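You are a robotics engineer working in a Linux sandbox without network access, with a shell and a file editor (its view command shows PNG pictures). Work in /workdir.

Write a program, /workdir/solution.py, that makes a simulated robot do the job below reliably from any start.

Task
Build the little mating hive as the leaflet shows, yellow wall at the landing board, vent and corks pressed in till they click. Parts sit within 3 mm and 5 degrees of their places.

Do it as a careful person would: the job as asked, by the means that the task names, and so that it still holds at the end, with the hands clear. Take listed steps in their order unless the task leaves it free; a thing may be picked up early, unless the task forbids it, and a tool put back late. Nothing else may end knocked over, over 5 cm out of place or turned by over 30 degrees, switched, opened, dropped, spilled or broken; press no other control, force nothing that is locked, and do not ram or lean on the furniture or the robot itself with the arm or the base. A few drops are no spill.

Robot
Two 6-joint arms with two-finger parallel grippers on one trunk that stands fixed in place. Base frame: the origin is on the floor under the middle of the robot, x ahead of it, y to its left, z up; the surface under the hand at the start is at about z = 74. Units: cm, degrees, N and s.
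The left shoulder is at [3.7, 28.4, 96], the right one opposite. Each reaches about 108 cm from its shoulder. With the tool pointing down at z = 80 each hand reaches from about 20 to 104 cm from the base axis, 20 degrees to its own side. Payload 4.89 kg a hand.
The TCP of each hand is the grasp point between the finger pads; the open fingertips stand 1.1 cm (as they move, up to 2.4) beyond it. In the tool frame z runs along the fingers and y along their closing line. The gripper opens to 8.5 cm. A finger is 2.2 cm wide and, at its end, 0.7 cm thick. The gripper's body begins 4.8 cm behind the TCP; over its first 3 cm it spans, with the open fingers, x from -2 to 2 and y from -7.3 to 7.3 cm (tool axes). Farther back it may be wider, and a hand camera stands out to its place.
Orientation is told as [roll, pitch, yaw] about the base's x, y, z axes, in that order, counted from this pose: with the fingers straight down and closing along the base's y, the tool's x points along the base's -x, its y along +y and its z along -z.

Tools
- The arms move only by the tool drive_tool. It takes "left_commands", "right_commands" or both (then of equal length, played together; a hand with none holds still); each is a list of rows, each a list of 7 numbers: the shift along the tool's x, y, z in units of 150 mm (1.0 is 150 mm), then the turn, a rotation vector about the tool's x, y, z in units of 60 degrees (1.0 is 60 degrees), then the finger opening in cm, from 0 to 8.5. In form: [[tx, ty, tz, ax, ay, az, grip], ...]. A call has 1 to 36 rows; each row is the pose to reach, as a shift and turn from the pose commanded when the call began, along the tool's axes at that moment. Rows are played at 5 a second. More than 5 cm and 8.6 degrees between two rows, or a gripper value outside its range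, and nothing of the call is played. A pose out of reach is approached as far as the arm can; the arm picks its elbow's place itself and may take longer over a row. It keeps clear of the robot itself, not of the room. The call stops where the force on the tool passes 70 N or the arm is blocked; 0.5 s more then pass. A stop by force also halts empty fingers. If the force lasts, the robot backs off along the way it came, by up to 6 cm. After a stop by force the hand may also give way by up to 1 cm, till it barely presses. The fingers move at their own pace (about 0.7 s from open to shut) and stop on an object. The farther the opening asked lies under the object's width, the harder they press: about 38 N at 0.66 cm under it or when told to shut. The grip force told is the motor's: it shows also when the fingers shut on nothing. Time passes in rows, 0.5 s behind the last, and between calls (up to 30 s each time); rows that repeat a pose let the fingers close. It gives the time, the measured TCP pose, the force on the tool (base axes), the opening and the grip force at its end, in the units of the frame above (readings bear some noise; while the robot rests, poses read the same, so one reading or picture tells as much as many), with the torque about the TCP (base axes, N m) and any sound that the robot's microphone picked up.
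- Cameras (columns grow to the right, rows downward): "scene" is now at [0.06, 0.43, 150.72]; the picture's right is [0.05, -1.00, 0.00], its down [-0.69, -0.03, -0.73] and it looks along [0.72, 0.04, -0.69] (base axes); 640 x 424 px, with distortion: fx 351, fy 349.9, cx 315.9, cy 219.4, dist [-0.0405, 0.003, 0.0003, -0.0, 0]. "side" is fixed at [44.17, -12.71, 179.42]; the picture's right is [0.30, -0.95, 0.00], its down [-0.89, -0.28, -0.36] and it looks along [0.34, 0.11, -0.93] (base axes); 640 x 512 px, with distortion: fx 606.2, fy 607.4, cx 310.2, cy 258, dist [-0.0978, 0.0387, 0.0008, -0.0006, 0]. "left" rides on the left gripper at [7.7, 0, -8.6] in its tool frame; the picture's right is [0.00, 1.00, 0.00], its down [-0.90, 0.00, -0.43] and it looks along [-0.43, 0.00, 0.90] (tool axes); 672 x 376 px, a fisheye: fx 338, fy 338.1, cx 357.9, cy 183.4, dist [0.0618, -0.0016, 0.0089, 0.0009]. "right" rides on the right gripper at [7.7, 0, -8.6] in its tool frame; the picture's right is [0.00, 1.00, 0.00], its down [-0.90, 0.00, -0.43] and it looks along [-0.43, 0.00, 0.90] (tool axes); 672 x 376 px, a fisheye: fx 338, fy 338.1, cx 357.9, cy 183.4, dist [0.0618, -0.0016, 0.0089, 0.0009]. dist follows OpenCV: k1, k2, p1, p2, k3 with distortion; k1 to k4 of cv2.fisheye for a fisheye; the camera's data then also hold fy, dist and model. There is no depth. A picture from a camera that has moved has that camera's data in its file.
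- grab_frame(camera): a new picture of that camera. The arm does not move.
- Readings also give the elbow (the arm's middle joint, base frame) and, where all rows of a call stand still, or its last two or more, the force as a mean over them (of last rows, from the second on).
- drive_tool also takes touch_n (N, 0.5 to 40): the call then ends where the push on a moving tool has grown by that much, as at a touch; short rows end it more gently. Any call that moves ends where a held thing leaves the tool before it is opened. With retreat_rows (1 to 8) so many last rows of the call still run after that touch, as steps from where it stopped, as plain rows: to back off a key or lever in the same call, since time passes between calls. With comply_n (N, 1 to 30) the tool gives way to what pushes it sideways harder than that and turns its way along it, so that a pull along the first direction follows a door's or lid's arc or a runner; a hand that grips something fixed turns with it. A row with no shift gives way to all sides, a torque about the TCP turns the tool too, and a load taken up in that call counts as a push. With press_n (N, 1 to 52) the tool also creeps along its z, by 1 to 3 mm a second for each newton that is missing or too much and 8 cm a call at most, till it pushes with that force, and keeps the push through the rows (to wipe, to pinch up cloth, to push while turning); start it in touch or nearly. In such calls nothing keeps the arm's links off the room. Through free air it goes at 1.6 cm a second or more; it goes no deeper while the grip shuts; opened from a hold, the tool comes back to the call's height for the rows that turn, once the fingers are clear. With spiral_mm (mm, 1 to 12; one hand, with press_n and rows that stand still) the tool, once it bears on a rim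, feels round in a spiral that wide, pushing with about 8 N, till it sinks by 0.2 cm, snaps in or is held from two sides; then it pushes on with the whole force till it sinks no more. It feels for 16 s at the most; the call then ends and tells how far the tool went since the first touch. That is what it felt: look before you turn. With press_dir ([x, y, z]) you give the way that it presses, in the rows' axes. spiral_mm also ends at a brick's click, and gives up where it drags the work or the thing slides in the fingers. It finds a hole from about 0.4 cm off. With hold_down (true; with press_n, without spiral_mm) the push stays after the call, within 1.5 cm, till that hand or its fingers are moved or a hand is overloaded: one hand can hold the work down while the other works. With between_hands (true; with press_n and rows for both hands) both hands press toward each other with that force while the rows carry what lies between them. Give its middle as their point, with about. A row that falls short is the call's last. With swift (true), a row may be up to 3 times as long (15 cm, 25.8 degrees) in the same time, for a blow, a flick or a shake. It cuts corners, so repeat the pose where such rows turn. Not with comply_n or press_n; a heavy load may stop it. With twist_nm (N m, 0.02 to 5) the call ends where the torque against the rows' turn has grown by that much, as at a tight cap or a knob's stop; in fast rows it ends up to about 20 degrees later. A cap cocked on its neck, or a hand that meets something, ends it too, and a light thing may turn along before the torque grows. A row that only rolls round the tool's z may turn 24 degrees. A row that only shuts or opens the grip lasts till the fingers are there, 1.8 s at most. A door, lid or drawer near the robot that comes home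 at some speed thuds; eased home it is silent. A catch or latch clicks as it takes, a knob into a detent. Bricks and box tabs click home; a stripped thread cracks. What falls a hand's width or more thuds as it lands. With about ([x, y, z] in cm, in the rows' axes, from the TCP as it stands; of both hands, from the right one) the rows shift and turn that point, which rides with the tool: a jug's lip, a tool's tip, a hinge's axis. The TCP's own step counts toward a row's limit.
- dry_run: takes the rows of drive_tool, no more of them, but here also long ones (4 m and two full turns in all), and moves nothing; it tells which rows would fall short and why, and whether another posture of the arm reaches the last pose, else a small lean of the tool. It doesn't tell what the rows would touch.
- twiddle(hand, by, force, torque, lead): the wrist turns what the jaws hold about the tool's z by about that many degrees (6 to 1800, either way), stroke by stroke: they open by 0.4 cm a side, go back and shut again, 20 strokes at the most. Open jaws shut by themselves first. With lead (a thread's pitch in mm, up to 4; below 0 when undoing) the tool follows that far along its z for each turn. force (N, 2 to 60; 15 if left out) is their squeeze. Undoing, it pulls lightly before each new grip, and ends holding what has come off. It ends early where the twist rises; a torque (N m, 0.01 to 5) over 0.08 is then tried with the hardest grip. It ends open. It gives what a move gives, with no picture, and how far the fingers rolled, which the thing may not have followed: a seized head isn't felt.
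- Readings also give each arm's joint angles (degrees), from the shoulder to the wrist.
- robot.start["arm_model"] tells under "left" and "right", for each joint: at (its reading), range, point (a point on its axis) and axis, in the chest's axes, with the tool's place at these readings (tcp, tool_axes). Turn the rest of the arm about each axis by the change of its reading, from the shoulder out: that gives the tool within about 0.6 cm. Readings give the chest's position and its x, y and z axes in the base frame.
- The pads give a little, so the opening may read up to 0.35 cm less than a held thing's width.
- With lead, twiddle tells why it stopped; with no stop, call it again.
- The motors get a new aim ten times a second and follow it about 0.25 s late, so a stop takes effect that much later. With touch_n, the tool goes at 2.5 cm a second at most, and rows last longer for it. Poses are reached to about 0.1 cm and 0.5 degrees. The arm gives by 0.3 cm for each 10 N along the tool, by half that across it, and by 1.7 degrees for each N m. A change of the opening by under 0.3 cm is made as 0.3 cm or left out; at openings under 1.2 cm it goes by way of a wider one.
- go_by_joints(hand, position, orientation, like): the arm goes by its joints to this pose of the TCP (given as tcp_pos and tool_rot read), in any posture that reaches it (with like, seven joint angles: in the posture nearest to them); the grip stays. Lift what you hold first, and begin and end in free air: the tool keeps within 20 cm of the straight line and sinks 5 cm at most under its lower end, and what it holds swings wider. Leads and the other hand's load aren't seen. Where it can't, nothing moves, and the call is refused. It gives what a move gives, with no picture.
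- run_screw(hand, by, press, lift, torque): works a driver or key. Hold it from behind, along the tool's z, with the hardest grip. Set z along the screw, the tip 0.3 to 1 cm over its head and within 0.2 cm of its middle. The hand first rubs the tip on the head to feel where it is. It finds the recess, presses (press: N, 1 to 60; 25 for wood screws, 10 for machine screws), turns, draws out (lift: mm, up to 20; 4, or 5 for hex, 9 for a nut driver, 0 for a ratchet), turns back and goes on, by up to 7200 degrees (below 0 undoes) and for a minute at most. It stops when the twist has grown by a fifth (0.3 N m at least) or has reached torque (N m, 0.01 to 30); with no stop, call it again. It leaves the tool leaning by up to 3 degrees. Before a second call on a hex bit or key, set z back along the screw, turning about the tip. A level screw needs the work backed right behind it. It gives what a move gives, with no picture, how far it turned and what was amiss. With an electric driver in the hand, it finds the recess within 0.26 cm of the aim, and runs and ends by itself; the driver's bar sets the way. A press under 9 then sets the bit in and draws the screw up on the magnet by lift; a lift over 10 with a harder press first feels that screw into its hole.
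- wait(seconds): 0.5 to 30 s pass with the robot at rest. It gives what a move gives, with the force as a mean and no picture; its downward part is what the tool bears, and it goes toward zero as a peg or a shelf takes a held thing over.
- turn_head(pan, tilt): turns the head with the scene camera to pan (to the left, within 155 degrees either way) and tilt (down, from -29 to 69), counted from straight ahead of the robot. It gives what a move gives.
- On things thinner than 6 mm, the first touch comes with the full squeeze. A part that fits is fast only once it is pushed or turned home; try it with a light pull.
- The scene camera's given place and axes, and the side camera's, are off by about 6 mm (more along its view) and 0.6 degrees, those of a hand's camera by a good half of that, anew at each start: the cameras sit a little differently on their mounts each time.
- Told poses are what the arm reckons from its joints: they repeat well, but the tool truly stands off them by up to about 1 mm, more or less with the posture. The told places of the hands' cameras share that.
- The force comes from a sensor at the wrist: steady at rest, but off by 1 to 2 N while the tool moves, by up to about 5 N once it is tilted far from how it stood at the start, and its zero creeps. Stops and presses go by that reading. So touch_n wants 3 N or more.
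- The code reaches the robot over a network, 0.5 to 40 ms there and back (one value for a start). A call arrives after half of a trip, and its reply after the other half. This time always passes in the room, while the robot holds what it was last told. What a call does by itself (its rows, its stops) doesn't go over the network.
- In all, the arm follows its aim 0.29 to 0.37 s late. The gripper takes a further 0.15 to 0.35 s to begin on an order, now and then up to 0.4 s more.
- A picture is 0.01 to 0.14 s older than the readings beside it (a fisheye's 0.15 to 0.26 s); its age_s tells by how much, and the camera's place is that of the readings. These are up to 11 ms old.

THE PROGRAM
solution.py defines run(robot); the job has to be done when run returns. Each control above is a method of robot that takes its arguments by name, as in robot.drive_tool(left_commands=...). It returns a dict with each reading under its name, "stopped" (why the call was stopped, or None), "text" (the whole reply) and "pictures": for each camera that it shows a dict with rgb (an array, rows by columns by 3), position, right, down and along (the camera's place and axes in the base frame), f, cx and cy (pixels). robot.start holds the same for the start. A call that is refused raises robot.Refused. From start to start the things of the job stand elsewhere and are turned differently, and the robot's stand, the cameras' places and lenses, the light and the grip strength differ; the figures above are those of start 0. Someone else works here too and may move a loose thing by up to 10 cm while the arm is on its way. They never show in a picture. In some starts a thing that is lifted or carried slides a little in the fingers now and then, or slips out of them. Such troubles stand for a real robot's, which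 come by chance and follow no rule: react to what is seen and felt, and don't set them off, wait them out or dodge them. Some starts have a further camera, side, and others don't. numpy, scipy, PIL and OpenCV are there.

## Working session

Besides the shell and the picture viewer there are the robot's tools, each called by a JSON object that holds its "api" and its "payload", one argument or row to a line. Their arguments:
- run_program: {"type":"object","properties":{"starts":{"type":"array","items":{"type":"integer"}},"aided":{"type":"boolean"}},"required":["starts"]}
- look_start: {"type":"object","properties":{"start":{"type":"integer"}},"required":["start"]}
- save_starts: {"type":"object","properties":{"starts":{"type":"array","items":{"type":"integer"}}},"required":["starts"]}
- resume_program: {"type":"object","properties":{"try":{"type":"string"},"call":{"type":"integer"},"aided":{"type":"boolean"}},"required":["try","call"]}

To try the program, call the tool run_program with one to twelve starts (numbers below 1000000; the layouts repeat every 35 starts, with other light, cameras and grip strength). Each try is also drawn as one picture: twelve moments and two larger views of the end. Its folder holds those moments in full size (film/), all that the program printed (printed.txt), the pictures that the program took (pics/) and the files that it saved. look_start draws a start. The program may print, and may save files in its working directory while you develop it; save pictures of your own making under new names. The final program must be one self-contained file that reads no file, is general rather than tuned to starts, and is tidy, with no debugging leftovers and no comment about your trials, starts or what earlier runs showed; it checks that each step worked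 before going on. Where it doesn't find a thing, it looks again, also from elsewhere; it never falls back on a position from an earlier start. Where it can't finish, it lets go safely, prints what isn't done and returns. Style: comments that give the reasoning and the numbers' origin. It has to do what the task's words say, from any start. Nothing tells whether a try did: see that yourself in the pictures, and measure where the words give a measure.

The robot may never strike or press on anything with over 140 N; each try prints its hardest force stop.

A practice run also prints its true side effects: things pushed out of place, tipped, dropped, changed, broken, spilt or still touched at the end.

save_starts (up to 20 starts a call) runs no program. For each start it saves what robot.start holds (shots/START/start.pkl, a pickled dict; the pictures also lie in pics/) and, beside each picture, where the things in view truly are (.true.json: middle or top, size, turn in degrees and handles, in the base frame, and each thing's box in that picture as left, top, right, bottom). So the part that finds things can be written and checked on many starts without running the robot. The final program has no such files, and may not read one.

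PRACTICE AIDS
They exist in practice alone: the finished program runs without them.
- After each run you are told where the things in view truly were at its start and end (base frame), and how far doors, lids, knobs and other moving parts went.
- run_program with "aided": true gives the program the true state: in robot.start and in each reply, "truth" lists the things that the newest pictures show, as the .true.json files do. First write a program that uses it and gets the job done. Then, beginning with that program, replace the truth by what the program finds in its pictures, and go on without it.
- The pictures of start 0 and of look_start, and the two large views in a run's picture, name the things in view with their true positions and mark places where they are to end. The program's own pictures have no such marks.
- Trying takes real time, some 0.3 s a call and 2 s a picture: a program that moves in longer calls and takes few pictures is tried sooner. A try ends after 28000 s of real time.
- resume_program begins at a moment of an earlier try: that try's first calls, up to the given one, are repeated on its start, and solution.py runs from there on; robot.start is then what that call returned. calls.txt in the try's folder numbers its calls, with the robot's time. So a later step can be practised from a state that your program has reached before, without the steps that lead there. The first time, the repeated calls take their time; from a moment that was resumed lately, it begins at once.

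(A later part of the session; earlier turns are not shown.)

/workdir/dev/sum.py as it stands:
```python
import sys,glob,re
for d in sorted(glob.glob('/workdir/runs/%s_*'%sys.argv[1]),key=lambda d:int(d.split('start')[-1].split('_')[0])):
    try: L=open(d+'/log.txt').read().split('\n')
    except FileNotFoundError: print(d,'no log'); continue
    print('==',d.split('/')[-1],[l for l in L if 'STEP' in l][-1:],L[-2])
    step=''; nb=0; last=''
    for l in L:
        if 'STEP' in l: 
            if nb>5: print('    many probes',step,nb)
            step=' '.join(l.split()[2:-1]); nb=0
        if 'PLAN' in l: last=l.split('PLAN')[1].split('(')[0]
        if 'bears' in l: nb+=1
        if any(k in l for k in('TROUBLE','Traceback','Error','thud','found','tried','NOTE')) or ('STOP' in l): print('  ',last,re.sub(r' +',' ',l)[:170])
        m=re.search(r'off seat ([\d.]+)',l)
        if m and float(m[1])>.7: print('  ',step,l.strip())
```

{"api": "run_program", "payload": {
  "starts": [30,31,32,34,4,10,16,24,8,27],
  "aided": true
}}

```text
start 30: the program ran to its end; ended at 1131 s after 532 calls; force stops 0; side effects: none; picture: runs/019_start30/film.png
truly, at the start (base frame, cm): hive floor middle [85.2, 19.0, 80.9], turned -80.0 degrees; yellow front wall middle [84.2, -0.3, 79.3], turned 180.0 degrees; white long wall middle [84.2, 3.9, 79.3], turned -180.0 degrees; end wall middle [77.8, -4.9, 79.3], turned -90.0 degrees; end wall middle [90.6, -4.9, 79.3], turned -90.0 degrees; comb frame middle [87.0, -11.8, 80.0], turned -90.0 degrees; comb frame middle [87.0, -15.4, 80.0], turned -90.0 degrees; comb frame middle [87.0, -19.0, 80.0], turned -90.0 degrees; comb frame middle [87.0, -22.6, 80.0], turned -90.0 degrees; queen excluder middle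 [75.8, -17.2, 79.4], turned 0.0 degrees; feeder tub middle [65.4, 17.1, 78.7], turned -45.0 degrees; entrance gate middle [65.2, 6.0, 77.2], turned -90.0 degrees; crown board middle [82.5, 41.1, 75.1], turned 1.0 degrees; hive roof middle [78.3, 59.0, 76.9], turned -6.0 degrees; vent insert middle [66.4, 31.1, 75.0], turned 129.0 degrees; cork stopper middle [60.4, 40.2, 75.0], turned -23.0 degrees
truly, at the end (base frame, cm): hive floor middle [64.4, -20.3, 80.9], turned -90.0 degrees; yellow front wall middle [59.8, -20.4, 80.4], turned -90.0 degrees; white long wall middle [71.5, -20.5, 80.4], turned -90.0 degrees; end wall middle [65.9, -30.9, 80.4], turned -90.0 degrees; end wall middle [66.0, -9.9, 80.4], turned -90.0 degrees; comb frame middle [66.0, -12.3, 81.0], turned -91.0 degrees; comb frame middle [65.8, -15.4, 81.0], turned -91.0 degrees; comb frame middle [65.8, -18.6, 81.0], turned -90.0 degrees; comb frame middle [65.8, -21.8, 81.0], turned -90.0 degrees; queen excluder middle [65.8, -24.2, 80.4], turned 89.0 degrees; feeder tub middle [65.9, -28.0, 80.3], turned -90.0 degrees; entrance gate middle [59.5, -16.9, 78.4], turned 90.0 degrees; crown board middle [66.0, -20.4, 86.3], turned 90.0 degrees; hive roof middle [66.0, -20.2, 87.7], turned -90.0 degrees; vent insert middle [65.9, -17.0, 75.9], turned 129.0 degrees; cork stopper middle [65.9, -25.4, 86.3], turned -22.0 degrees

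start 31: the program ran to its end; ended at 1288 s after 574 calls; force stops 0; side effects: none; picture: runs/019_start31/film.png
truly, at the start (base frame, cm): hive floor middle [86.1, 9.9, 80.9], turned -104.0 degrees; yellow front wall middle [84.2, -10.3, 79.3], turned 180.0 degrees; white long wall middle [84.2, -6.1, 79.3], turned -180.0 degrees; end wall middle [77.8, -14.9, 79.3], turned -90.0 degrees; end wall middle [90.6, -14.9, 79.3], turned -90.0 degrees; comb frame middle [87.0, -21.8, 80.0], turned -90.0 degrees; comb frame middle [87.0, -25.4, 80.0], turned -90.0 degrees; comb frame middle [87.0, -29.0, 80.0], turned -90.0 degrees; comb frame middle [87.0, -32.6, 80.0], turned -90.0 degrees; queen excluder middle [75.8, -27.2, 79.4], turned 0.0 degrees; feeder tub middle [67.1, -27.5, 78.7], turned -8.0 degrees; entrance gate middle [65.2, -4.0, 77.2], turned -90.0 degrees; crown board middle [83.2, 31.5, 75.1], turned 0.0 degrees; hive roof middle [83.1, 48.9, 76.9], turned -5.0 degrees; vent insert middle [65.8, 33.5, 75.0], turned -56.0 degrees; cork stopper middle [62.5, 14.4, 75.0], turned 114.0 degrees
truly, at the end (base frame, cm): hive floor middle [64.6, -29.6, 80.9], turned -90.0 degrees; yellow front wall middle [60.0, -29.5, 80.4], turned -90.0 degrees; white long wall middle [71.8, -29.5, 80.4], turned -90.0 degrees; end wall middle [66.1, -40.1, 80.4], turned -90.0 degrees; end wall middle [66.1, -19.1, 80.4], turned -90.0 degrees; comb frame middle [66.1, -21.3, 81.0], turned -90.0 degrees; comb frame middle [66.1, -24.5, 81.0], turned -90.0 degrees; comb frame middle [66.1, -27.6, 81.0], turned -90.0 degrees; comb frame middle [66.1, -30.9, 81.0], turned -90.0 degrees; queen excluder middle [66.1, -33.3, 80.4], turned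 90.0 degrees; feeder tub middle [66.0, -37.1, 80.3], turned 90.0 degrees; entrance gate middle [59.6, -26.2, 78.4], turned -90.0 degrees; crown board middle [66.0, -29.7, 86.3], turned 90.0 degrees; hive roof middle [66.1, -29.6, 87.7], turned -90.0 degrees; vent insert middle [66.1, -26.2, 75.9], turned -56.0 degrees; cork stopper middle [66.0, -24.7, 86.3], turned 114.0 degrees
the part slipped out of the right hand
the part slipped out of the right hand
the part slipped out of the right hand

start 32: the program ran to its end; ended at 1193 s after 551 calls; force stops 0; side effects: none; picture: runs/019_start32/film.png
truly, at the start (base frame, cm): hive floor middle [81.0, 21.4, 80.9], turned -93.0 degrees; yellow front wall middle [84.2, -0.3, 79.3], turned 180.0 degrees; white long wall middle [84.2, 3.9, 79.3], turned -180.0 degrees; end wall middle [77.8, -4.9, 79.3], turned -90.0 degrees; end wall middle [90.6, -4.9, 79.3], turned -90.0 degrees; comb frame middle [87.0, -11.8, 80.0], turned -90.0 degrees; comb frame middle [87.0, -15.4, 80.0], turned -90.0 degrees; comb frame middle [87.0, -19.0, 80.0], turned -90.0 degrees; comb frame middle [87.0, -22.6, 80.0], turned -90.0 degrees; queen excluder middle [75.8, -17.2, 79.4], turned 0.0 degrees; feeder tub middle [67.4, -22.6, 78.7], turned -155.0 degrees; entrance gate middle [65.2, 6.0, 77.2], turned -90.0 degrees; crown board middle [83.0, 41.4, 75.1], turned 0.0 degrees; hive roof middle [80.3, 59.0, 76.9], turned -2.0 degrees; vent insert middle [61.1, 34.3, 75.0], turned 93.0 degrees; cork stopper middle [64.7, 41.0, 75.0], turned 173.0 degrees
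truly, at the end (base frame, cm): hive floor middle [64.4, -20.6, 80.9], turned -90.0 degrees; yellow front wall middle [59.7, -20.5, 80.4], turned -90.0 degrees; white long wall middle [71.5, -20.6, 80.4], turned -90.0 degrees; end wall middle [65.7, -31.0, 80.4], turned -90.0 degrees; end wall middle [65.8, -10.0, 80.4], turned -90.0 degrees; comb frame middle [65.8, -12.4, 81.0], turned -90.0 degrees; comb frame middle [65.9, -15.6, 81.0], turned -90.0 degrees; comb frame middle [65.9, -18.7, 81.0], turned -90.0 degrees; comb frame middle [65.8, -22.0, 81.0], turned -90.0 degrees; queen excluder middle [65.8, -24.3, 80.4], turned 90.0 degrees; feeder tub middle [65.8, -28.0, 80.3], turned -90.0 degrees; entrance gate middle [59.4, -17.1, 78.4], turned -90.0 degrees; crown board middle [66.0, -20.5, 86.3], turned 90.0 degrees; hive roof middle [65.8, -20.5, 87.7], turned -90.0 degrees; vent insert middle [65.9, -17.2, 75.9], turned 93.0 degrees; cork stopper middle [66.0, -15.5, 86.3], turned 174.0 degrees
the part slipped out of the right hand
the part slipped out of the left hand

start 34: the program ran to its end; ended at 1169 s after 527 calls; force stops 0; side effects: none; picture: runs/019_start34/film.png
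truly, at the start (base frame, cm): hive floor middle [83.9, 8.8, 80.9], turned -4.0 degrees; yellow front wall middle [84.2, -15.3, 79.3], turned 180.0 degrees; white long wall middle [84.2, -11.1, 79.3], turned -180.0 degrees; end wall middle [77.8, -19.9, 79.3], turned -90.0 degrees; end wall middle [90.6, -19.9, 79.3], turned -90.0 degrees; comb frame middle [87.0, -26.8, 80.0], turned -90.0 degrees; comb frame middle [87.0, -30.4, 80.0], turned -90.0 degrees; comb frame middle [87.0, -34.0, 80.0], turned -90.0 degrees; comb frame middle [87.0, -37.6, 80.0], turned -90.0 degrees; queen excluder middle [75.8, -32.2, 79.4], turned 0.0 degrees; feeder tub middle [66.6, -19.7, 78.7], turned 37.0 degrees; entrance gate middle [65.2, -9.0, 77.2], turned -90.0 degrees; crown board middle [85.3, 26.8, 75.1], turned 0.0 degrees; hive roof middle [81.8, 43.1, 76.9], turned -2.0 degrees; vent insert middle [77.4, -5.0, 75.0], turned -88.0 degrees; cork stopper middle [66.3, 29.0, 75.0], turned -157.0 degrees
truly, at the end (base frame, cm): hive floor middle [71.2, 8.1, 80.9], turned 0.0 degrees; yellow front wall middle [71.3, 3.5, 80.4], turned 0.0 degrees; white long wall middle [71.3, 15.3, 80.4], turned 0.0 degrees; end wall middle [81.7, 9.6, 80.4], turned 180.0 degrees; end wall middle [60.7, 9.7, 80.4], turned 0.0 degrees; comb frame middle [63.1, 9.7, 81.0], turned 0.0 degrees; comb frame middle [66.3, 9.6, 81.0], turned -1.0 degrees; comb frame middle [69.4, 9.5, 81.0], turned 0.0 degrees; comb frame middle [72.6, 9.6, 81.0], turned 0.0 degrees; queen excluder middle [75.2, 9.6, 80.4], turned 0.0 degrees; feeder tub middle [78.8, 9.6, 80.3], turned 0.0 degrees; entrance gate middle [67.9, 3.2, 78.4], turned -1.0 degrees; crown board middle [71.3, 9.5, 86.3], turned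 -1.0 degrees; hive roof middle [71.3, 9.6, 87.7], turned 0.0 degrees; vent insert middle [67.8, 9.6, 75.9], turned -89.0 degrees; cork stopper middle [76.3, 9.5, 86.3], turned -159.0 degrees

start 4: the program ran to its end; ended at 1132 s after 506 calls; force stops 0; side effects: none; picture: runs/019_start4/film.png
truly, at the start (base frame, cm): hive floor middle [82.3, 16.1, 80.9], turned -92.0 degrees; yellow front wall middle [84.2, -5.3, 79.3], turned 180.0 degrees; white long wall middle [84.2, -1.1, 79.3], turned -180.0 degrees; end wall middle [77.8, -9.9, 79.3], turned -90.0 degrees; end wall middle [90.6, -9.9, 79.3], turned -90.0 degrees; comb frame middle [87.0, -16.8, 80.0], turned -90.0 degrees; comb frame middle [87.0, -20.4, 80.0], turned -90.0 degrees; comb frame middle [87.0, -24.0, 80.0], turned -90.0 degrees; comb frame middle [87.0, -27.6, 80.0], turned -90.0 degrees; queen excluder middle [75.8, -22.2, 79.4], turned 0.0 degrees; feeder tub middle [66.1, 11.8, 78.7], turned 24.0 degrees; entrance gate middle [65.2, 1.0, 77.2], turned -90.0 degrees; crown board middle [83.5, 36.8, 75.1], turned 1.0 degrees; hive roof middle [84.5, 53.4, 76.9], turned -5.0 degrees; vent insert middle [70.2, -2.3, 75.0], turned 105.0 degrees; cork stopper middle [66.6, 36.0, 75.0], turned 2.0 degrees
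truly, at the end (base frame, cm): hive floor middle [64.5, -26.5, 80.9], turned -90.0 degrees; yellow front wall middle [59.9, -26.6, 80.4], turned -90.0 degrees; white long wall middle [71.8, -26.5, 80.4], turned -90.0 degrees; end wall middle [66.2, -37.0, 80.4], turned -90.0 degrees; end wall middle [66.1, -15.9, 80.4], turned -90.0 degrees; comb frame middle [66.0, -18.3, 81.0], turned -90.0 degrees; comb frame middle [65.9, -21.5, 81.0], turned -90.0 degrees; comb frame middle [66.0, -24.7, 81.0], turned -90.0 degrees; comb frame middle [66.1, -27.9, 81.0], turned -90.0 degrees; queen excluder middle [66.0, -30.4, 80.4], turned -90.0 degrees; feeder tub middle [66.1, -34.0, 80.3], turned 90.0 degrees; entrance gate middle [59.5, -23.1, 78.4], turned -89.0 degrees; crown board middle [66.1, -26.5, 86.3], turned 90.0 degrees; hive roof middle [66.1, -26.3, 87.7], turned -89.0 degrees; vent insert middle [66.0, -23.1, 75.9], turned 105.0 degrees; cork stopper middle [66.1, -21.5, 86.3], turned -1.0 degrees

start 10: the program ran to its end; ended at 1169 s after 520 calls; force stops 0; side effects: none; picture: runs/019_start10/film.png
truly, at the start (base frame, cm): hive floor middle [94.3, 5.8, 80.9], turned -89.0 degrees; yellow front wall middle [89.2, -15.3, 79.3], turned 180.0 degrees; white long wall middle [89.2, -11.1, 79.3], turned -180.0 degrees; end wall middle [82.8, -19.9, 79.3], turned -90.0 degrees; end wall middle [95.6, -19.9, 79.3], turned -90.0 degrees; comb frame middle [92.0, -26.8, 80.0], turned -90.0 degrees; comb frame middle [92.0, -30.4, 80.0], turned -90.0 degrees; comb frame middle [92.0, -34.0, 80.0], turned -90.0 degrees; comb frame middle [92.0, -37.6, 80.0], turned -90.0 degrees; queen excluder middle [80.8, -32.2, 79.4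], turned 0.0 degrees; feeder tub middle [80.0, 0.5, 78.7], turned 6.0 degrees; entrance gate middle [70.2, -9.0, 77.2], turned -90.0 degrees; crown board middle [85.4, 26.5, 75.1], turned 1.0 degrees; hive roof middle [87.7, 43.7, 76.9], turned 4.0 degrees; vent insert middle [68.8, 33.5, 75.0], turned 68.0 degrees; cork stopper middle [68.8, 7.7, 75.0], turned -116.0 degrees
truly, at the end (base frame, cm): hive floor middle [68.5, -34.0, 80.9], turned -90.0 degrees; yellow front wall middle [64.0, -34.1, 80.4], turned -90.0 degrees; white long wall middle [75.8, -34.0, 80.4], turned -90.0 degrees; end wall middle [70.1, -44.5, 80.4], turned -90.0 degrees; end wall middle [70.1, -23.5, 80.4], turned -90.0 degrees; comb frame middle [70.1, -25.8, 81.0], turned -90.0 degrees; comb frame middle [70.0, -29.0, 81.0], turned -90.0 degrees; comb frame middle [70.1, -32.2, 81.0], turned -89.0 degrees; comb frame middle [70.0, -35.4, 81.0], turned -89.0 degrees; queen excluder middle [70.2, -37.8, 80.4], turned -90.0 degrees; feeder tub middle [70.0, -41.6, 80.3], turned 91.0 degrees; entrance gate middle [63.6, -30.6, 78.4], turned -90.0 degrees; crown board middle [70.1, -34.1, 86.3], turned -90.0 degrees; hive roof middle [70.1, -34.1, 87.7], turned -90.0 degrees; vent insert middle [70.0, -30.6, 75.9], turned 39.0 degrees; cork stopper middle [70.1, -39.1, 86.3], turned -117.0 degrees
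the floor is not where it should be

start 16: the program ran to its end; ended at 1210 s after 543 calls; force stops 0; side effects: none; picture: runs/019_start16/film.png
truly, at the start (base frame, cm): hive floor middle [89.2, 10.4, 80.9], turned -102.0 degrees; yellow front wall middle [89.2, -10.3, 79.3], turned 180.0 degrees; white long wall middle [89.2, -6.1, 79.3], turned -180.0 degrees; end wall middle [82.8, -14.9, 79.3], turned -90.0 degrees; end wall middle [95.6, -14.9, 79.3], turned -90.0 degrees; comb frame middle [92.0, -21.8, 80.0], turned -90.0 degrees; comb frame middle [92.0, -25.4, 80.0], turned -90.0 degrees; comb frame middle [92.0, -29.0, 80.0], turned -90.0 degrees; comb frame middle [92.0, -32.6, 80.0], turned -90.0 degrees; queen excluder middle [80.8, -27.2, 79.4], turned 0.0 degrees; feeder tub middle [69.6, -15.8, 78.7], turned -126.0 degrees; entrance gate middle [70.2, -4.0, 77.2], turned -90.0 degrees; crown board middle [90.2, 32.3, 75.1], turned -1.0 degrees; hive roof middle [88.2, 49.1, 76.9], turned 5.0 degrees; vent insert middle [69.8, 8.7, 75.0], turned 102.0 degrees; cork stopper middle [74.8, 29.0, 75.0], turned -100.0 degrees
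truly, at the end (base frame, cm): hive floor middle [69.6, -29.5, 80.9], turned -90.0 degrees; yellow front wall middle [65.1, -29.4, 80.4], turned -90.0 degrees; white long wall middle [76.9, -29.3, 80.4], turned -90.0 degrees; end wall middle [71.2, -40.0, 80.4], turned -90.0 degrees; end wall middle [71.2, -19.0, 80.4], turned -90.0 degrees; comb frame middle [71.1, -21.2, 81.0], turned -90.0 degrees; comb frame middle [71.2, -24.3, 81.0], turned -90.0 degrees; comb frame middle [71.1, -27.6, 81.0], turned -90.0 degrees; comb frame middle [71.2, -30.8, 81.0], turned -90.0 degrees; queen excluder middle [71.2, -33.2, 80.4], turned 90.0 degrees; feeder tub middle [71.2, -37.1, 80.3], turned -90.0 degrees; entrance gate middle [64.7, -26.0, 78.4], turned -90.0 degrees; crown board middle [71.2, -29.5, 86.3], turned 90.0 degrees; hive roof middle [71.3, -29.3, 87.7], turned -90.0 degrees; vent insert middle [71.1, -26.1, 75.9], turned 102.0 degrees; cork stopper middle [71.2, -34.5, 86.3], turned -156.0 degrees
the feeder is not where it should be

start 24: the program ran to its end; ended at 1162 s after 526 calls; force stops 0; side effects: none; picture: runs/019_start24/film.png
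truly, at the start (base frame, cm): hive floor middle [80.7, 6.7, 80.9], turned -85.0 degrees; yellow front wall middle [84.2, -15.3, 79.3], turned -180.0 degrees; white long wall middle [84.2, -11.1, 79.3], turned -180.0 degrees; end wall middle [77.8, -19.9, 79.3], turned -90.0 degrees; end wall middle [90.6, -19.9, 79.3], turned -90.0 degrees; comb frame middle [87.0, -26.8, 80.0], turned -90.0 degrees; comb frame middle [87.0, -30.4, 80.0], turned -90.0 degrees; comb frame middle [87.0, -34.0, 80.0], turned -90.0 degrees; comb frame middle [87.0, -37.6, 80.0], turned -90.0 degrees; queen excluder middle [75.8, -32.2, 79.4], turned 0.0 degrees; feeder tub middle [64.9, -21.4, 78.7], turned 171.0 degrees; entrance gate middle [65.2, -9.0, 77.2], turned -90.0 degrees; crown board middle [84.2, 26.9, 75.1], turned 0.0 degrees; hive roof middle [81.5, 44.3, 76.9], turned 3.0 degrees; vent insert middle [67.1, 1.2, 75.0], turned -63.0 degrees; cork stopper middle [66.2, 20.2, 75.0], turned 137.0 degrees
truly, at the end (base frame, cm): hive floor middle [72.1, 8.1, 80.9], turned -179.0 degrees; yellow front wall middle [72.1, 12.7, 80.4], turned -179.0 degrees; white long wall middle [72.3, 0.9, 80.4], turned -179.0 degrees; end wall middle [61.7, 6.3, 80.4], turned 1.0 degrees; end wall middle [82.6, 6.7, 80.4], turned 1.0 degrees; comb frame middle [80.4, 6.7, 81.0], turned 1.0 degrees; comb frame middle [77.1, 6.6, 81.0], turned 1.0 degrees; comb frame middle [74.0, 6.5, 81.0], turned 1.0 degrees; comb frame middle [78.5, -6.6, 76.6], turned 23.0 degrees; queen excluder middle [68.3, 6.6, 80.4], turned 1.0 degrees; feeder tub middle [64.5, 6.5, 80.3], turned -179.0 degrees; entrance gate middle [75.5, 13.1, 78.4], turned -179.0 degrees; crown board middle [84.2, 26.9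, 75.1], turned 0.0 degrees; hive roof middle [81.5, 44.3, 76.9], turned 3.0 degrees; vent insert middle [75.5, 6.6, 75.9], turned -64.0 degrees; cork stopper middle [66.2, 20.2, 75.0], turned 137.0 degrees
the part slipped out of the right hand
cannot get hold of the fallen frame
cannot get hold of the fallen frame
cannot get hold of the fallen frame
cannot get hold of the fallen frame
cannot get hold of the fallen frame
cannot get hold of the fallen frame
cannot get hold of the fallen frame
gave up
Not built in: frame, crown board, cork, cork, roof

start 8: the program ran to its end; ended at 1499 s after 651 calls; force stops 0; side effects: none; picture: runs/019_start8/film.png
truly, at the start (base frame, cm): hive floor middle [82.2, 7.1, 80.9], turned 176.0 degrees; yellow front wall middle [84.2, -15.3, 79.3], turned 180.0 degrees; white long wall middle [84.2, -11.1, 79.3], turned -180.0 degrees; end wall middle [77.8, -19.9, 79.3], turned -90.0 degrees; end wall middle [90.6, -19.9, 79.3], turned -90.0 degrees; comb frame middle [87.0, -26.8, 80.0], turned -90.0 degrees; comb frame middle [87.0, -30.4, 80.0], turned -90.0 degrees; comb frame middle [87.0, -34.0, 80.0], turned -90.0 degrees; comb frame middle [87.0, -37.6, 80.0], turned -90.0 degrees; queen excluder middle [75.8, -32.2, 79.4], turned 0.0 degrees; feeder tub middle [69.5, -46.0, 78.7], turned -102.0 degrees; entrance gate middle [65.2, -9.0, 77.2], turned -90.0 degrees; crown board middle [84.4, 25.2, 75.1], turned 2.0 degrees; hive roof middle [80.8, 43.0, 76.9], turned 3.0 degrees; vent insert middle [103.1, -7.6, 75.0], turned -156.0 degrees; cork stopper middle [62.6, 5.5, 75.0], turned -4.0 degrees
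truly, at the end (base frame, cm): hive floor middle [71.3, 7.9, 80.9], turned 180.0 degrees; yellow front wall middle [71.2, 12.4, 80.4], turned 180.0 degrees; white long wall middle [71.2, 0.7, 80.4], turned 180.0 degrees; end wall middle [60.8, 6.5, 80.4], turned 0.0 degrees; end wall middle [81.8, 6.3, 80.4], turned 0.0 degrees; comb frame middle [79.5, 6.3, 81.0], turned 0.0 degrees; comb frame middle [76.3, 6.2, 81.0], turned 0.0 degrees; comb frame middle [73.1, 6.3, 81.0], turned 0.0 degrees; comb frame middle [69.9, 6.3, 81.0], turned 0.0 degrees; queen excluder middle [67.4, 6.4, 80.4], turned 0.0 degrees; feeder tub middle [63.7, 6.6, 80.3], turned 0.0 degrees; entrance gate middle [74.6, 12.7, 78.4], turned 0.0 degrees; crown board middle [71.3, 6.4, 86.3], turned 0.0 degrees; hive roof middle [71.3, 6.4, 87.7], turned -1.0 degrees; vent insert middle [74.7, 6.4, 75.9], turned 174.0 degrees; cork stopper middle [76.3, 6.3, 86.3], turned 125.0 degrees
the cork is not where it should be

start 27: the program ran to its end; ended at 1541 s after 675 calls; force stops 0; side effects: none; picture: runs/019_start27/film.png
truly, at the start (base frame, cm): hive floor middle [79.0, 20.1, 80.9], turned -103.0 degrees; yellow front wall middle [84.2, -0.3, 79.3], turned 180.0 degrees; white long wall middle [84.2, 3.9, 79.3], turned -180.0 degrees; end wall middle [77.8, -4.9, 79.3], turned -90.0 degrees; end wall middle [90.6, -4.9, 79.3], turned -90.0 degrees; comb frame middle [87.0, -11.8, 80.0], turned -90.0 degrees; comb frame middle [87.0, -15.4, 80.0], turned -90.0 degrees; comb frame middle [87.0, -19.0, 80.0], turned -90.0 degrees; comb frame middle [87.0, -22.6, 80.0], turned -90.0 degrees; queen excluder middle [75.8, -17.2, 79.4], turned 0.0 degrees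; feeder tub middle [66.1, -20.5, 78.7], turned -27.0 degrees; entrance gate middle [65.2, 6.0, 77.2], turned -90.0 degrees; crown board middle [83.8, 41.4, 75.1], turned 1.0 degrees; hive roof middle [78.8, 58.6, 76.9], turned -1.0 degrees; vent insert middle [63.1, 22.4, 75.0], turned -54.0 degrees; cork stopper middle [63.2, 45.4, 75.0], turned 36.0 degrees
truly, at the end (base frame, cm): hive floor middle [64.4, -20.5, 80.9], turned -90.0 degrees; yellow front wall middle [59.8, -20.5, 80.4], turned -90.0 degrees; white long wall middle [71.6, -20.5, 80.4], turned -90.0 degrees; end wall middle [65.9, -31.0, 80.4], turned -90.0 degrees; end wall middle [65.9, -10.0, 80.4], turned -90.0 degrees; comb frame middle [65.8, -21.9, 81.0], turned -90.0 degrees; comb frame middle [65.9, -12.3, 81.0], turned -90.0 degrees; comb frame middle [66.0, -15.5, 81.0], turned -90.0 degrees; comb frame middle [65.9, -18.7, 81.0], turned -90.0 degrees; queen excluder middle [65.8, -24.2, 80.4], turned -90.0 degrees; feeder tub middle [66.0, -27.8, 80.3], turned -90.0 degrees; entrance gate middle [59.5, -17.1, 78.4], turned -90.0 degrees; crown board middle [66.0, -20.6, 86.3], turned 90.0 degrees; hive roof middle [66.0, -20.4, 87.7], turned -90.0 degrees; vent insert middle [65.9, -17.1, 75.9], turned -54.0 degrees; cork stopper middle [66.0, -15.6, 86.3], turned 34.0 degrees
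the end wall has turned in the fingers
the part slipped out of the right hand
the part slipped out of the left hand
the part slipped out of the left hand
```

```bash
cd /workdir && ./py dev/sum.py 019
```

```text
== 019_start4 ['468 STEP 15 roof t=1322'] 506 END t=1479
== 019_start8 ['620 STEP 15 roof t=1910'] 651 END t=1983
    many probes 5 gate 9
    cork  515 TROUBLE the cork is not where it should be
== 019_start10 ['484 STEP 15 roof t=1372'] 520 END t=1526
    floor   25 TROUBLE the floor is not where it should be
== 019_start16 ['501 STEP 15 roof t=1385'] 543 END t=1556
    feeder   20 TROUBLE the feeder is not where it should be
== 019_start24 ['391 STEP 11 frame t=1053'] 526 END t=1391
    frame  399 SOUND ['heard: thud']
    frame  399 STOP stopped in row 12 (right hand): the held thing left the tool; the commanded pose is now the measured one
    frame  399 TROUBLE the part slipped out of the right hand
    frame  417 TROUBLE cannot get hold of the fallen frame
    frame  435 TROUBLE cannot get hold of the fallen frame
    frame  453 TROUBLE cannot get hold of the fallen frame
    frame  471 TROUBLE cannot get hold of the fallen frame
    frame  489 TROUBLE cannot get hold of the fallen frame
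    frame  507 TROUBLE cannot get hold of the fallen frame
    frame  525 TROUBLE cannot get hold of the fallen frame
== 019_start27 ['601 STEP 15 roof t=1741'] 675 END t=1986
    end wall  110 TROUBLE the end wall has turned in the fingers
    many probes 7 excluder 6
    frame  350 STOP stopped in row 12 (right hand): the held thing left the tool; the commanded pose is now the measured one
    frame  350 TROUBLE the part slipped out of the right hand
    roof  609 SOUND ['heard: thud']
    roof  609 STOP stopped in row 8 (left hand): the held thing left the tool; the commanded pose is now the measured one
    roof  609 TROUBLE the part slipped out of the left hand
    roof  625 STOP stopped in row 4 (left hand): the held thing left the tool; the commanded pose is now the measured one
    roof  625 TROUBLE the part slipped out of the left hand
== 019_start30 ['503 STEP 15 roof t=1445'] 532 END t=1544
    many probes 1 end wall 10
== 019_start31 ['542 STEP 15 roof t=1551'] 574 END t=1636
    feeder   25 STOP stopped in row 8 (right hand): the held thing left the tool; the commanded pose is now the measured one
    feeder   25 TROUBLE the part slipped out of the right hand
    yellow wall  187 STOP stopped in row 6 (right hand): the held thing left the tool; the commanded pose is now the measured one
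    yellow wall  187 TROUBLE the part slipped out of the right hand
    feeder  258 STOP stopped in row 7 (right hand): the held thing left the tool; the commanded pose is now the measured one
    feeder  258 TROUBLE the part slipped out of the right hand
== 019_start32 ['518 STEP 15 roof t=1448'] 551 END t=1542
    end wall  107 SOUND ['heard: thud']
    end wall  107 STOP stopped in row 5 (right hand): the held thing left the tool; the commanded pose is now the measured one
    end wall  107 TROUBLE the part slipped out of the right hand
    crown board  442 STOP stopped in row 6 (left hand): the held thing left the tool; the commanded pose is now the measured one
    crown board  442 TROUBLE the part slipped out of the left hand
== 019_start34 ['490 STEP 15 roof t=1385'] 527 END t=1516
```

View /workdir/runs/019_start24/film.png

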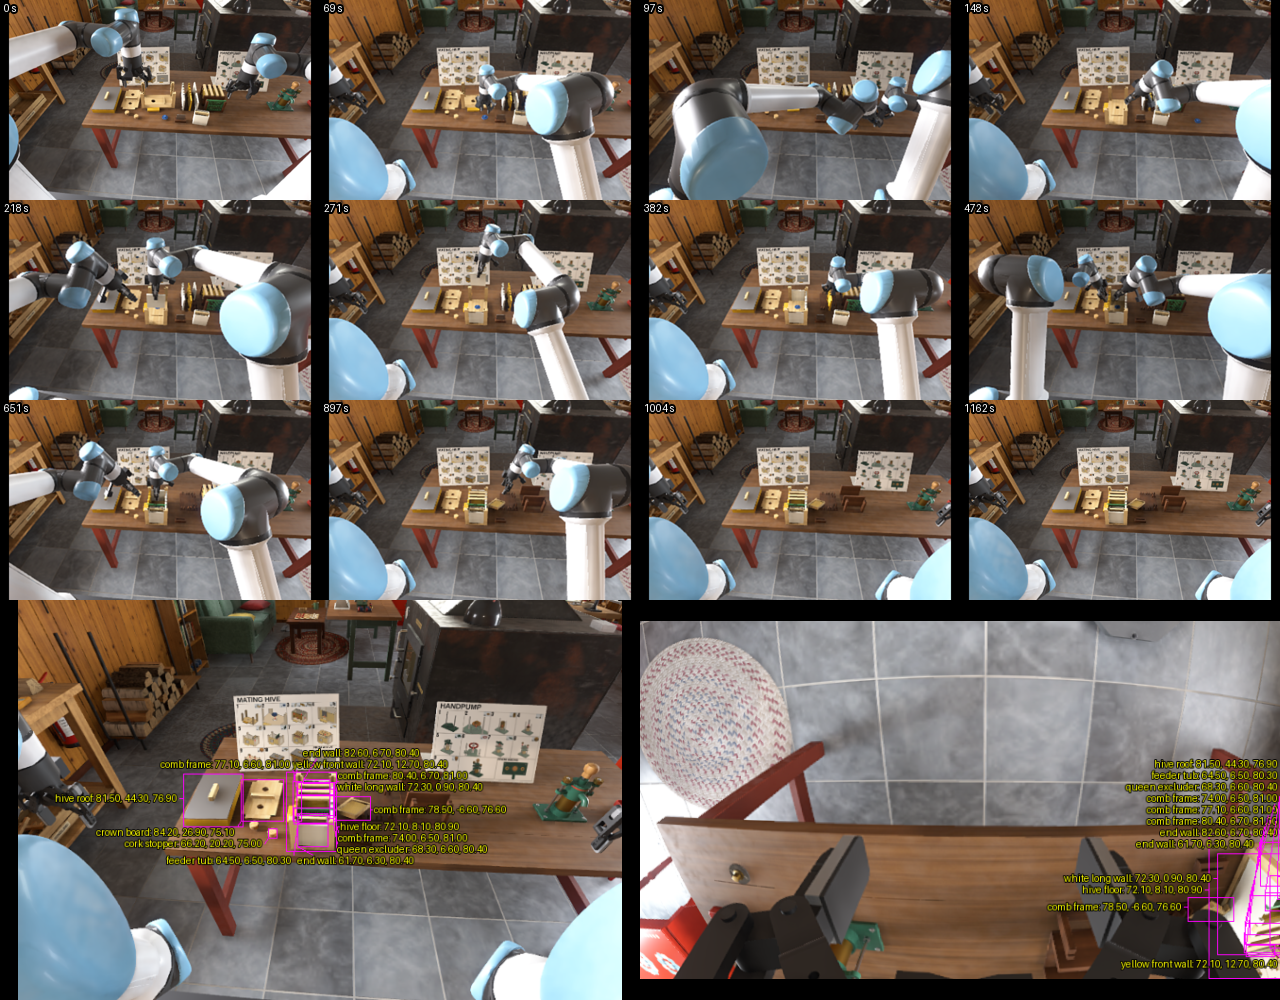

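```bash
cd /workdir && sed -n '/STEP 11/,$p' runs/019_start24/log.txt | cut -c1-220 | head -30; ls runs/019_start24 | tail -30; for s in 27 31 32; do grep -B4 -A8 TROUBLE runs/019_start$s/log.txt | grep -E "PLAN|TROUBLE|guess|STOP" | cut -c1-200; done
```

```text
391 STEP 11 frame t=1053
392 PLAN frame (87.03 -37.67 75.80 y-0.1) right grip [0.   0.   9.82] tilt 0 drop 0.5 cost 0.6
394   sight#394 frame  sup 0.85 hits 84 [ 0.04  0.07 -0.    0.    0.    0.08] TRUE-est [-0.07  0.    0.  ] yaw 0.0 tilt 0 (est 0.0) z [75.8, 84.2]
399    SOUND ['heard: thud']
399    STOP stopped in row 12 (right hand): the held thing left the tool; the commanded pose is now the measured one
399    TROUBLE the part slipped out of the right hand
407   guess frame [78.56 -6.72 76.39] up [ 0.54  0.82 -0.19] sup 0.69 hits 620 TRUE-est [-0.15 -0.21  0.03] yaw -32.2 tilt 102 (est 100.9) z [74.0, 79.1]
417   guess frame [78.53 -6.72 76.39] up [ 0.54  0.82 -0.19] sup 0.62 hits 497 TRUE-est [-0.12 -0.21  0.04] yaw -32.2 tilt 102 (est 100.9) z [74.0, 79.1]
417   sight#417 floor  sup 0.58 hits 2613 + [ 0.05 -0.06  0.    0.   -0.   -0.07] TRUE-est [ 0.1  -0.06  0.  ] yaw 0.1 tilt 0 (est 0.0) z [74.0, 87.8]
417    TROUBLE cannot get hold of the fallen frame
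435   sight#435 roof  sup 0.76 hits 1230 + [ 0.01 -0.01  0.    0.    0.   -0.02] TRUE-est [0.03 0.13 0.03] yaw 0.4 tilt 0 (est 0.0) z [74.0, 79.8]
435   sight#435 floor  sup 0.61 hits 4137 + [ 0.08  0.07 -0.    0.   -0.   -0.01] TRUE-est [ 0.02 -0.13  0.  ] yaw 0.1 tilt 0 (est 0.0) z [74.0, 87.8]
435   sight#435 crown board  sup 0.73 hits 1527 + [-0.02  0.01  0.    0.    0.    0.  ] TRUE-est [-0.   -0.07  0.  ] yaw 0.0 tilt 0 (est 0.0) z [74.0, 76.2]
435   sight#435 cork  sup 0.65 hits 122 + [-0.05 -0.    0.    0.    0.   -0.  ] TRUE-est [0.04 0.05 0.  ] yaw -43.7 tilt 0 (est 0.0) z [74.0, 76.0]
435   sight#435 cork  sup 0.66 hits 164 + [-0.01 -0.03  0.    0.    0.    0.  ] TRUE-est [-3.24 -6.61  0.  ] yaw -44.6 tilt 0 (est 0.0) z [74.0, 76.0]
435   sight#435 frame  sup 0.72 hits 773 + [-0.01  0.01 -0.06 -0.02 -0.14 -0.03] TRUE-est [-0.1  -0.23  0.1 ] yaw -32.3 tilt 102 (est 100.9) z [74.0, 79.1]
435    TROUBLE cannot get hold of the fallen frame
453   sight#453 roof  sup 0.76 hits 1226 + [-0.01  0.01  0.    0.    0.    0.01] TRUE-est [0.04 0.12 0.03] yaw 0.4 tilt 0 (est 0.0) z [74.0, 79.8]
453   sight#453 floor  sup 0.61 hits 4127 + [ 0.   -0.01  0.    0.   -0.   -0.01] TRUE-est [ 0.02 -0.11  0.  ] yaw 0.1 tilt 0 (est 0.0) z [74.0, 87.8]
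453   sight#453 crown board  sup 0.73 hits 1537 + [ 0.01 -0.    0.    0.    0.   -0.06] TRUE-est [-0.01 -0.07  0.  ] yaw 0.1 tilt 0 (est 0.0) z [74.0, 76.2]
453   sight#453 cork  sup 0.66 hits 125 + [ 0.    0.01  0.    0.    0.   -0.  ] TRUE-est [0.03 0.03 0.  ] yaw -43.7 tilt 0 (est 0.0) z [74.0, 76.0]
453   sight#453 cork  sup 0.67 hits 168 + [ 0.    0.03 -0.    0.    0.    0.  ] TRUE-est [-3.25 -6.64  0.  ] yaw -44.6 tilt 0 (est 0.0) z [74.0, 76.0]
453   sight#453 frame  sup 0.73 hits 795 + [-0.02 -0.    0.02  0.01  0.1   0.02] TRUE-est [-0.09 -0.22  0.08] yaw -32.2 tilt 102 (est 100.9) z [74.0, 79.1]
453    TROUBLE cannot get hold of the fallen frame
471   sight#471 roof  sup 0.76 hits 1232 + [-0.   -0.01  0.    0.    0.    0.  ] TRUE-est [0.04 0.13 0.03] yaw 0.4 tilt 0 (est 0.0) z [74.0, 79.8]
471   sight#471 floor  sup 0.61 hits 4103 + [ 0.   -0.01  0.    0.   -0.   -0.01] TRUE-est [ 0.02 -0.1   0.  ] yaw 0.1 tilt 0 (est 0.0) z [74.0, 87.8]
471   sight#471 crown board  sup 0.72 hits 1500 + [ 0.   -0.01  0.    0.    0.    0.05] TRUE-est [-0.01 -0.06  0.  ] yaw 0.0 tilt 0 (est 0.0) z [74.0, 76.2]
471   sight#471 cork  sup 0.64 hits 120 + [ 0.   -0.03  0.    0.    0.    0.  ] TRUE-est [0.03 0.06 0.  ] yaw -43.7 tilt 0 (est 0.0) z [74.0, 76.0]
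471   sight#471 cork  sup 0.68 hits 170 + [-0.01 -0.01  0.    0.    0.    0.  ] TRUE-est [-3.24 -6.63  0.  ] yaw -44.6 tilt 0 (est 0.0) z [74.0, 76.0]
471   sight#471 frame  sup 0.72 hits 789 + [ 0.01 -0.    0.   -0.01 -0.05 -0.01] TRUE-est [-0.1  -0.22  0.08] yaw -32.3 tilt 102 (est 100.9) z [74.0, 79.1]
v435_crown_board.pkl
v435_floor.pkl
v435_frame.pkl
v435_roof.pkl
v453_cork.pkl
v453_crown_board.pkl
v453_floor.pkl
v453_frame.pkl
v453_roof.pkl
v471_cork.pkl
v471_crown_board.pkl
v471_floor.pkl
v471_frame.pkl
v471_roof.pkl
v489_cork.pkl
v489_crown_board.pkl
v489_floor.pkl
v489_frame.pkl
v489_roof.pkl
v507_cork.pkl
v507_crown_board.pkl
v507_floor.pkl
v507_frame.pkl
v507_roof.pkl
v525_cork.pkl
v525_crown_board.pkl
v525_floor.pkl
v525_frame.pkl
v525_roof.pkl
views407.pkl
110    TROUBLE the end wall has turned in the fingers
132 PLAN end wall (90.65 -4.98 74.50 y179.8) right grip [ 0.63 -0.    9.03] tilt -15 drop 0 cost 1.0
343 PLAN frame (86.99 -11.88 75.80 y0.0) right grip [0.   0.   9.82] tilt 0 drop 0.5 cost 1.2
350    STOP stopped in row 12 (right hand): the held thing left the tool; the commanded pose is now the measured one
350    TROUBLE the part slipped out of the right hand
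358   guess frame [ 65.87 -12.32  81.  ] up [-0.  0.  1.] sup 0.27 hits 132 TRUE-est [0.13 0.02 4.4 ] yaw -0.2 tilt 40 (est 0.0) z [78.2, 92.6]
358   guess frame [ 87.03 -11.48  80.  ] up [0. 0. 1.] sup 0.16 hits 53 TRUE-est [-0.02 -3.92  0.  ] yaw 0.1 tilt 0 (est 0.0) z [75.8, 84.2]
376   guess frame [ 66.03 -12.35  85.38] up [-0.64 -0.    0.77] sup 0.71 hits 820 TRUE-est [-0.01  0.05  0.04] yaw -0.0 tilt 40 (est 40.0) z [78.2, 92.6]
386   guess frame [ 66.06 -12.21  85.38] up [-0.64 -0.01  0.77] sup 0.62 hits 347 TRUE-est [-0.03 -0.08  0.06] yaw -0.8 tilt 40 (est 40.0) z [78.2, 92.6]
388 PLAN frame (68.76 -12.18 82.16 y0.8) left grip [-0.59  0.    8.67] PINCH w1.7 along [-0.26  0.   -0.97] close [0. 1. 0.]; world along [ 0.42  0.01 -0.91] drop 0 cost 0.9
602 PLAN roof (78.84 58.50 74.00 y-1.3) left grip [-0.63  0.    6.57] tilt -15 drop 0 cost 0.8
609    STOP stopped in row 8 (left hand): the held thing left the tool; the commanded pose is now the measured one
609    TROUBLE the part slipped out of the left hand
617   guess roof [79.17 58.21 76.88] up [0. 0. 1.] sup 0.82 hits 1067 TRUE-est [0.13 0.09 0.03] yaw 0.1 tilt 0 (est 0.0) z [74.0, 79.8]
617 PLAN roof (79.17 58.21 74.00 y-0.1) left grip [ 0.63 -0.    6.57] tilt -15 drop 0 cost 0.8
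625    STOP stopped in row 4 (left hand): the held thing left the tool; the commanded pose is now the measured one
625    TROUBLE the part slipped out of the left hand
634   guess roof [78.94 58.32 76.88] up [0. 0. 1.] sup 0.80 hits 1101 TRUE-est [0.16 0.08 0.03] yaw 0.2 tilt 0 (est 0.0) z [74.0, 79.8]
634 PLAN roof (78.94 58.32 74.00 y-1.2) left grip [-0.63  0.    6.57] tilt -15 drop 0 cost 0.8
 18 PLAN feeder (67.19 -27.54 74.00 y81.6) right grip [ 0.    0.   10.63] tilt 0 drop 0 cost 0.1
 25    STOP stopped in row 8 (right hand): the held thing left the tool; the commanded pose is now the measured one
 25    TROUBLE the part slipped out of the right hand
 33   guess feeder [ 67.83 -37.88  78.7 ] up [0. 0. 1.] sup 0.70 hits 581 TRUE-est [-0.01 -0.13  0.  ] yaw 0.4 tilt 0 (est 0.0) z [74.0, 83.4]
 33 PLAN feeder (67.83 -37.88 74.00 y-76.4) right grip [ 0.    0.   10.63] tilt 0 drop 0 cost 0.1
181 PLAN yellow wall (84.23 -10.70 74.50 y-180.0) right grip [0.   0.   8.83] tilt 0 drop 0 cost 0.3
187    STOP stopped in row 6 (right hand): the held thing left the tool; the commanded pose is now the measured one
187    TROUBLE the part slipped out of the right hand
195   guess yellow wall [ 84.13 -10.32  79.3 ] up [0. 0. 1.] sup 0.76 hits 745 TRUE-est [-0.07 -0.02  0.  ] yaw 0.3 tilt 0 (est 0.0) z [74.5, 84.1]
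195 PLAN yellow wall (84.12 -10.72 74.50 y179.7) right grip [0.   0.   8.83] tilt 0 drop 0 cost 0.3
251 PLAN feeder (70.04 -51.09 74.00 y-0.1) right grip [ 0.    0.   10.63] tilt 0 drop 0 cost 0.1
258    STOP stopped in row 7 (right hand): the held thing left the tool; the commanded pose is now the measured one
258    TROUBLE the part slipped out of the right hand
266   guess feeder [ 69.64 -45.66  78.7 ] up [0. 0. 1.] sup 0.72 hits 573 TRUE-est [-0.03 -0.05  0.  ] yaw -0.3 tilt 0 (est 0.0) z [74.0, 83.4]
266 PLAN feeder (69.64 -45.66 74.00 y-4.7) right grip [-0.63  0.   10.83] tilt -15 drop 0 cost 0.9
100 PLAN end wall (90.59 -4.94 74.50 y180.0) right grip [ 0.63 -0.    9.03] tilt -15 drop 0 cost 0.9
107    STOP stopped in row 5 (right hand): the held thing left the tool; the commanded pose is now the measured one
107    TROUBLE the part slipped out of the right hand
111   guess end wall [90.69 -5.   79.3 ] up [0. 0. 1.] sup 0.87 hits 278 TRUE-est [-0.11 -0.1   0.  ] yaw -0.1 tilt 0 (est 0.0) z [74.5, 84.1]
436 PLAN crown board (82.98 41.42 74.00 y179.9) left grip [0.   0.   3.27] tilt 0 drop 0 cost 0.6
442    STOP stopped in row 6 (left hand): the held thing left the tool; the commanded pose is now the measured one
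442    TROUBLE the part slipped out of the left hand
450   guess crown board [83.23 41.38 75.1 ] up [0. 0. 1.] sup 0.77 hits 1142 TRUE-est [ 0.03 -0.02  0.  ] yaw -0.1 tilt 0 (est 0.0) z [74.0, 76.2]
450 PLAN crown board (83.23 41.38 74.00 y-179.9) left grip [0.   0.   3.27] tilt 0 drop 0 cost 0.6
```

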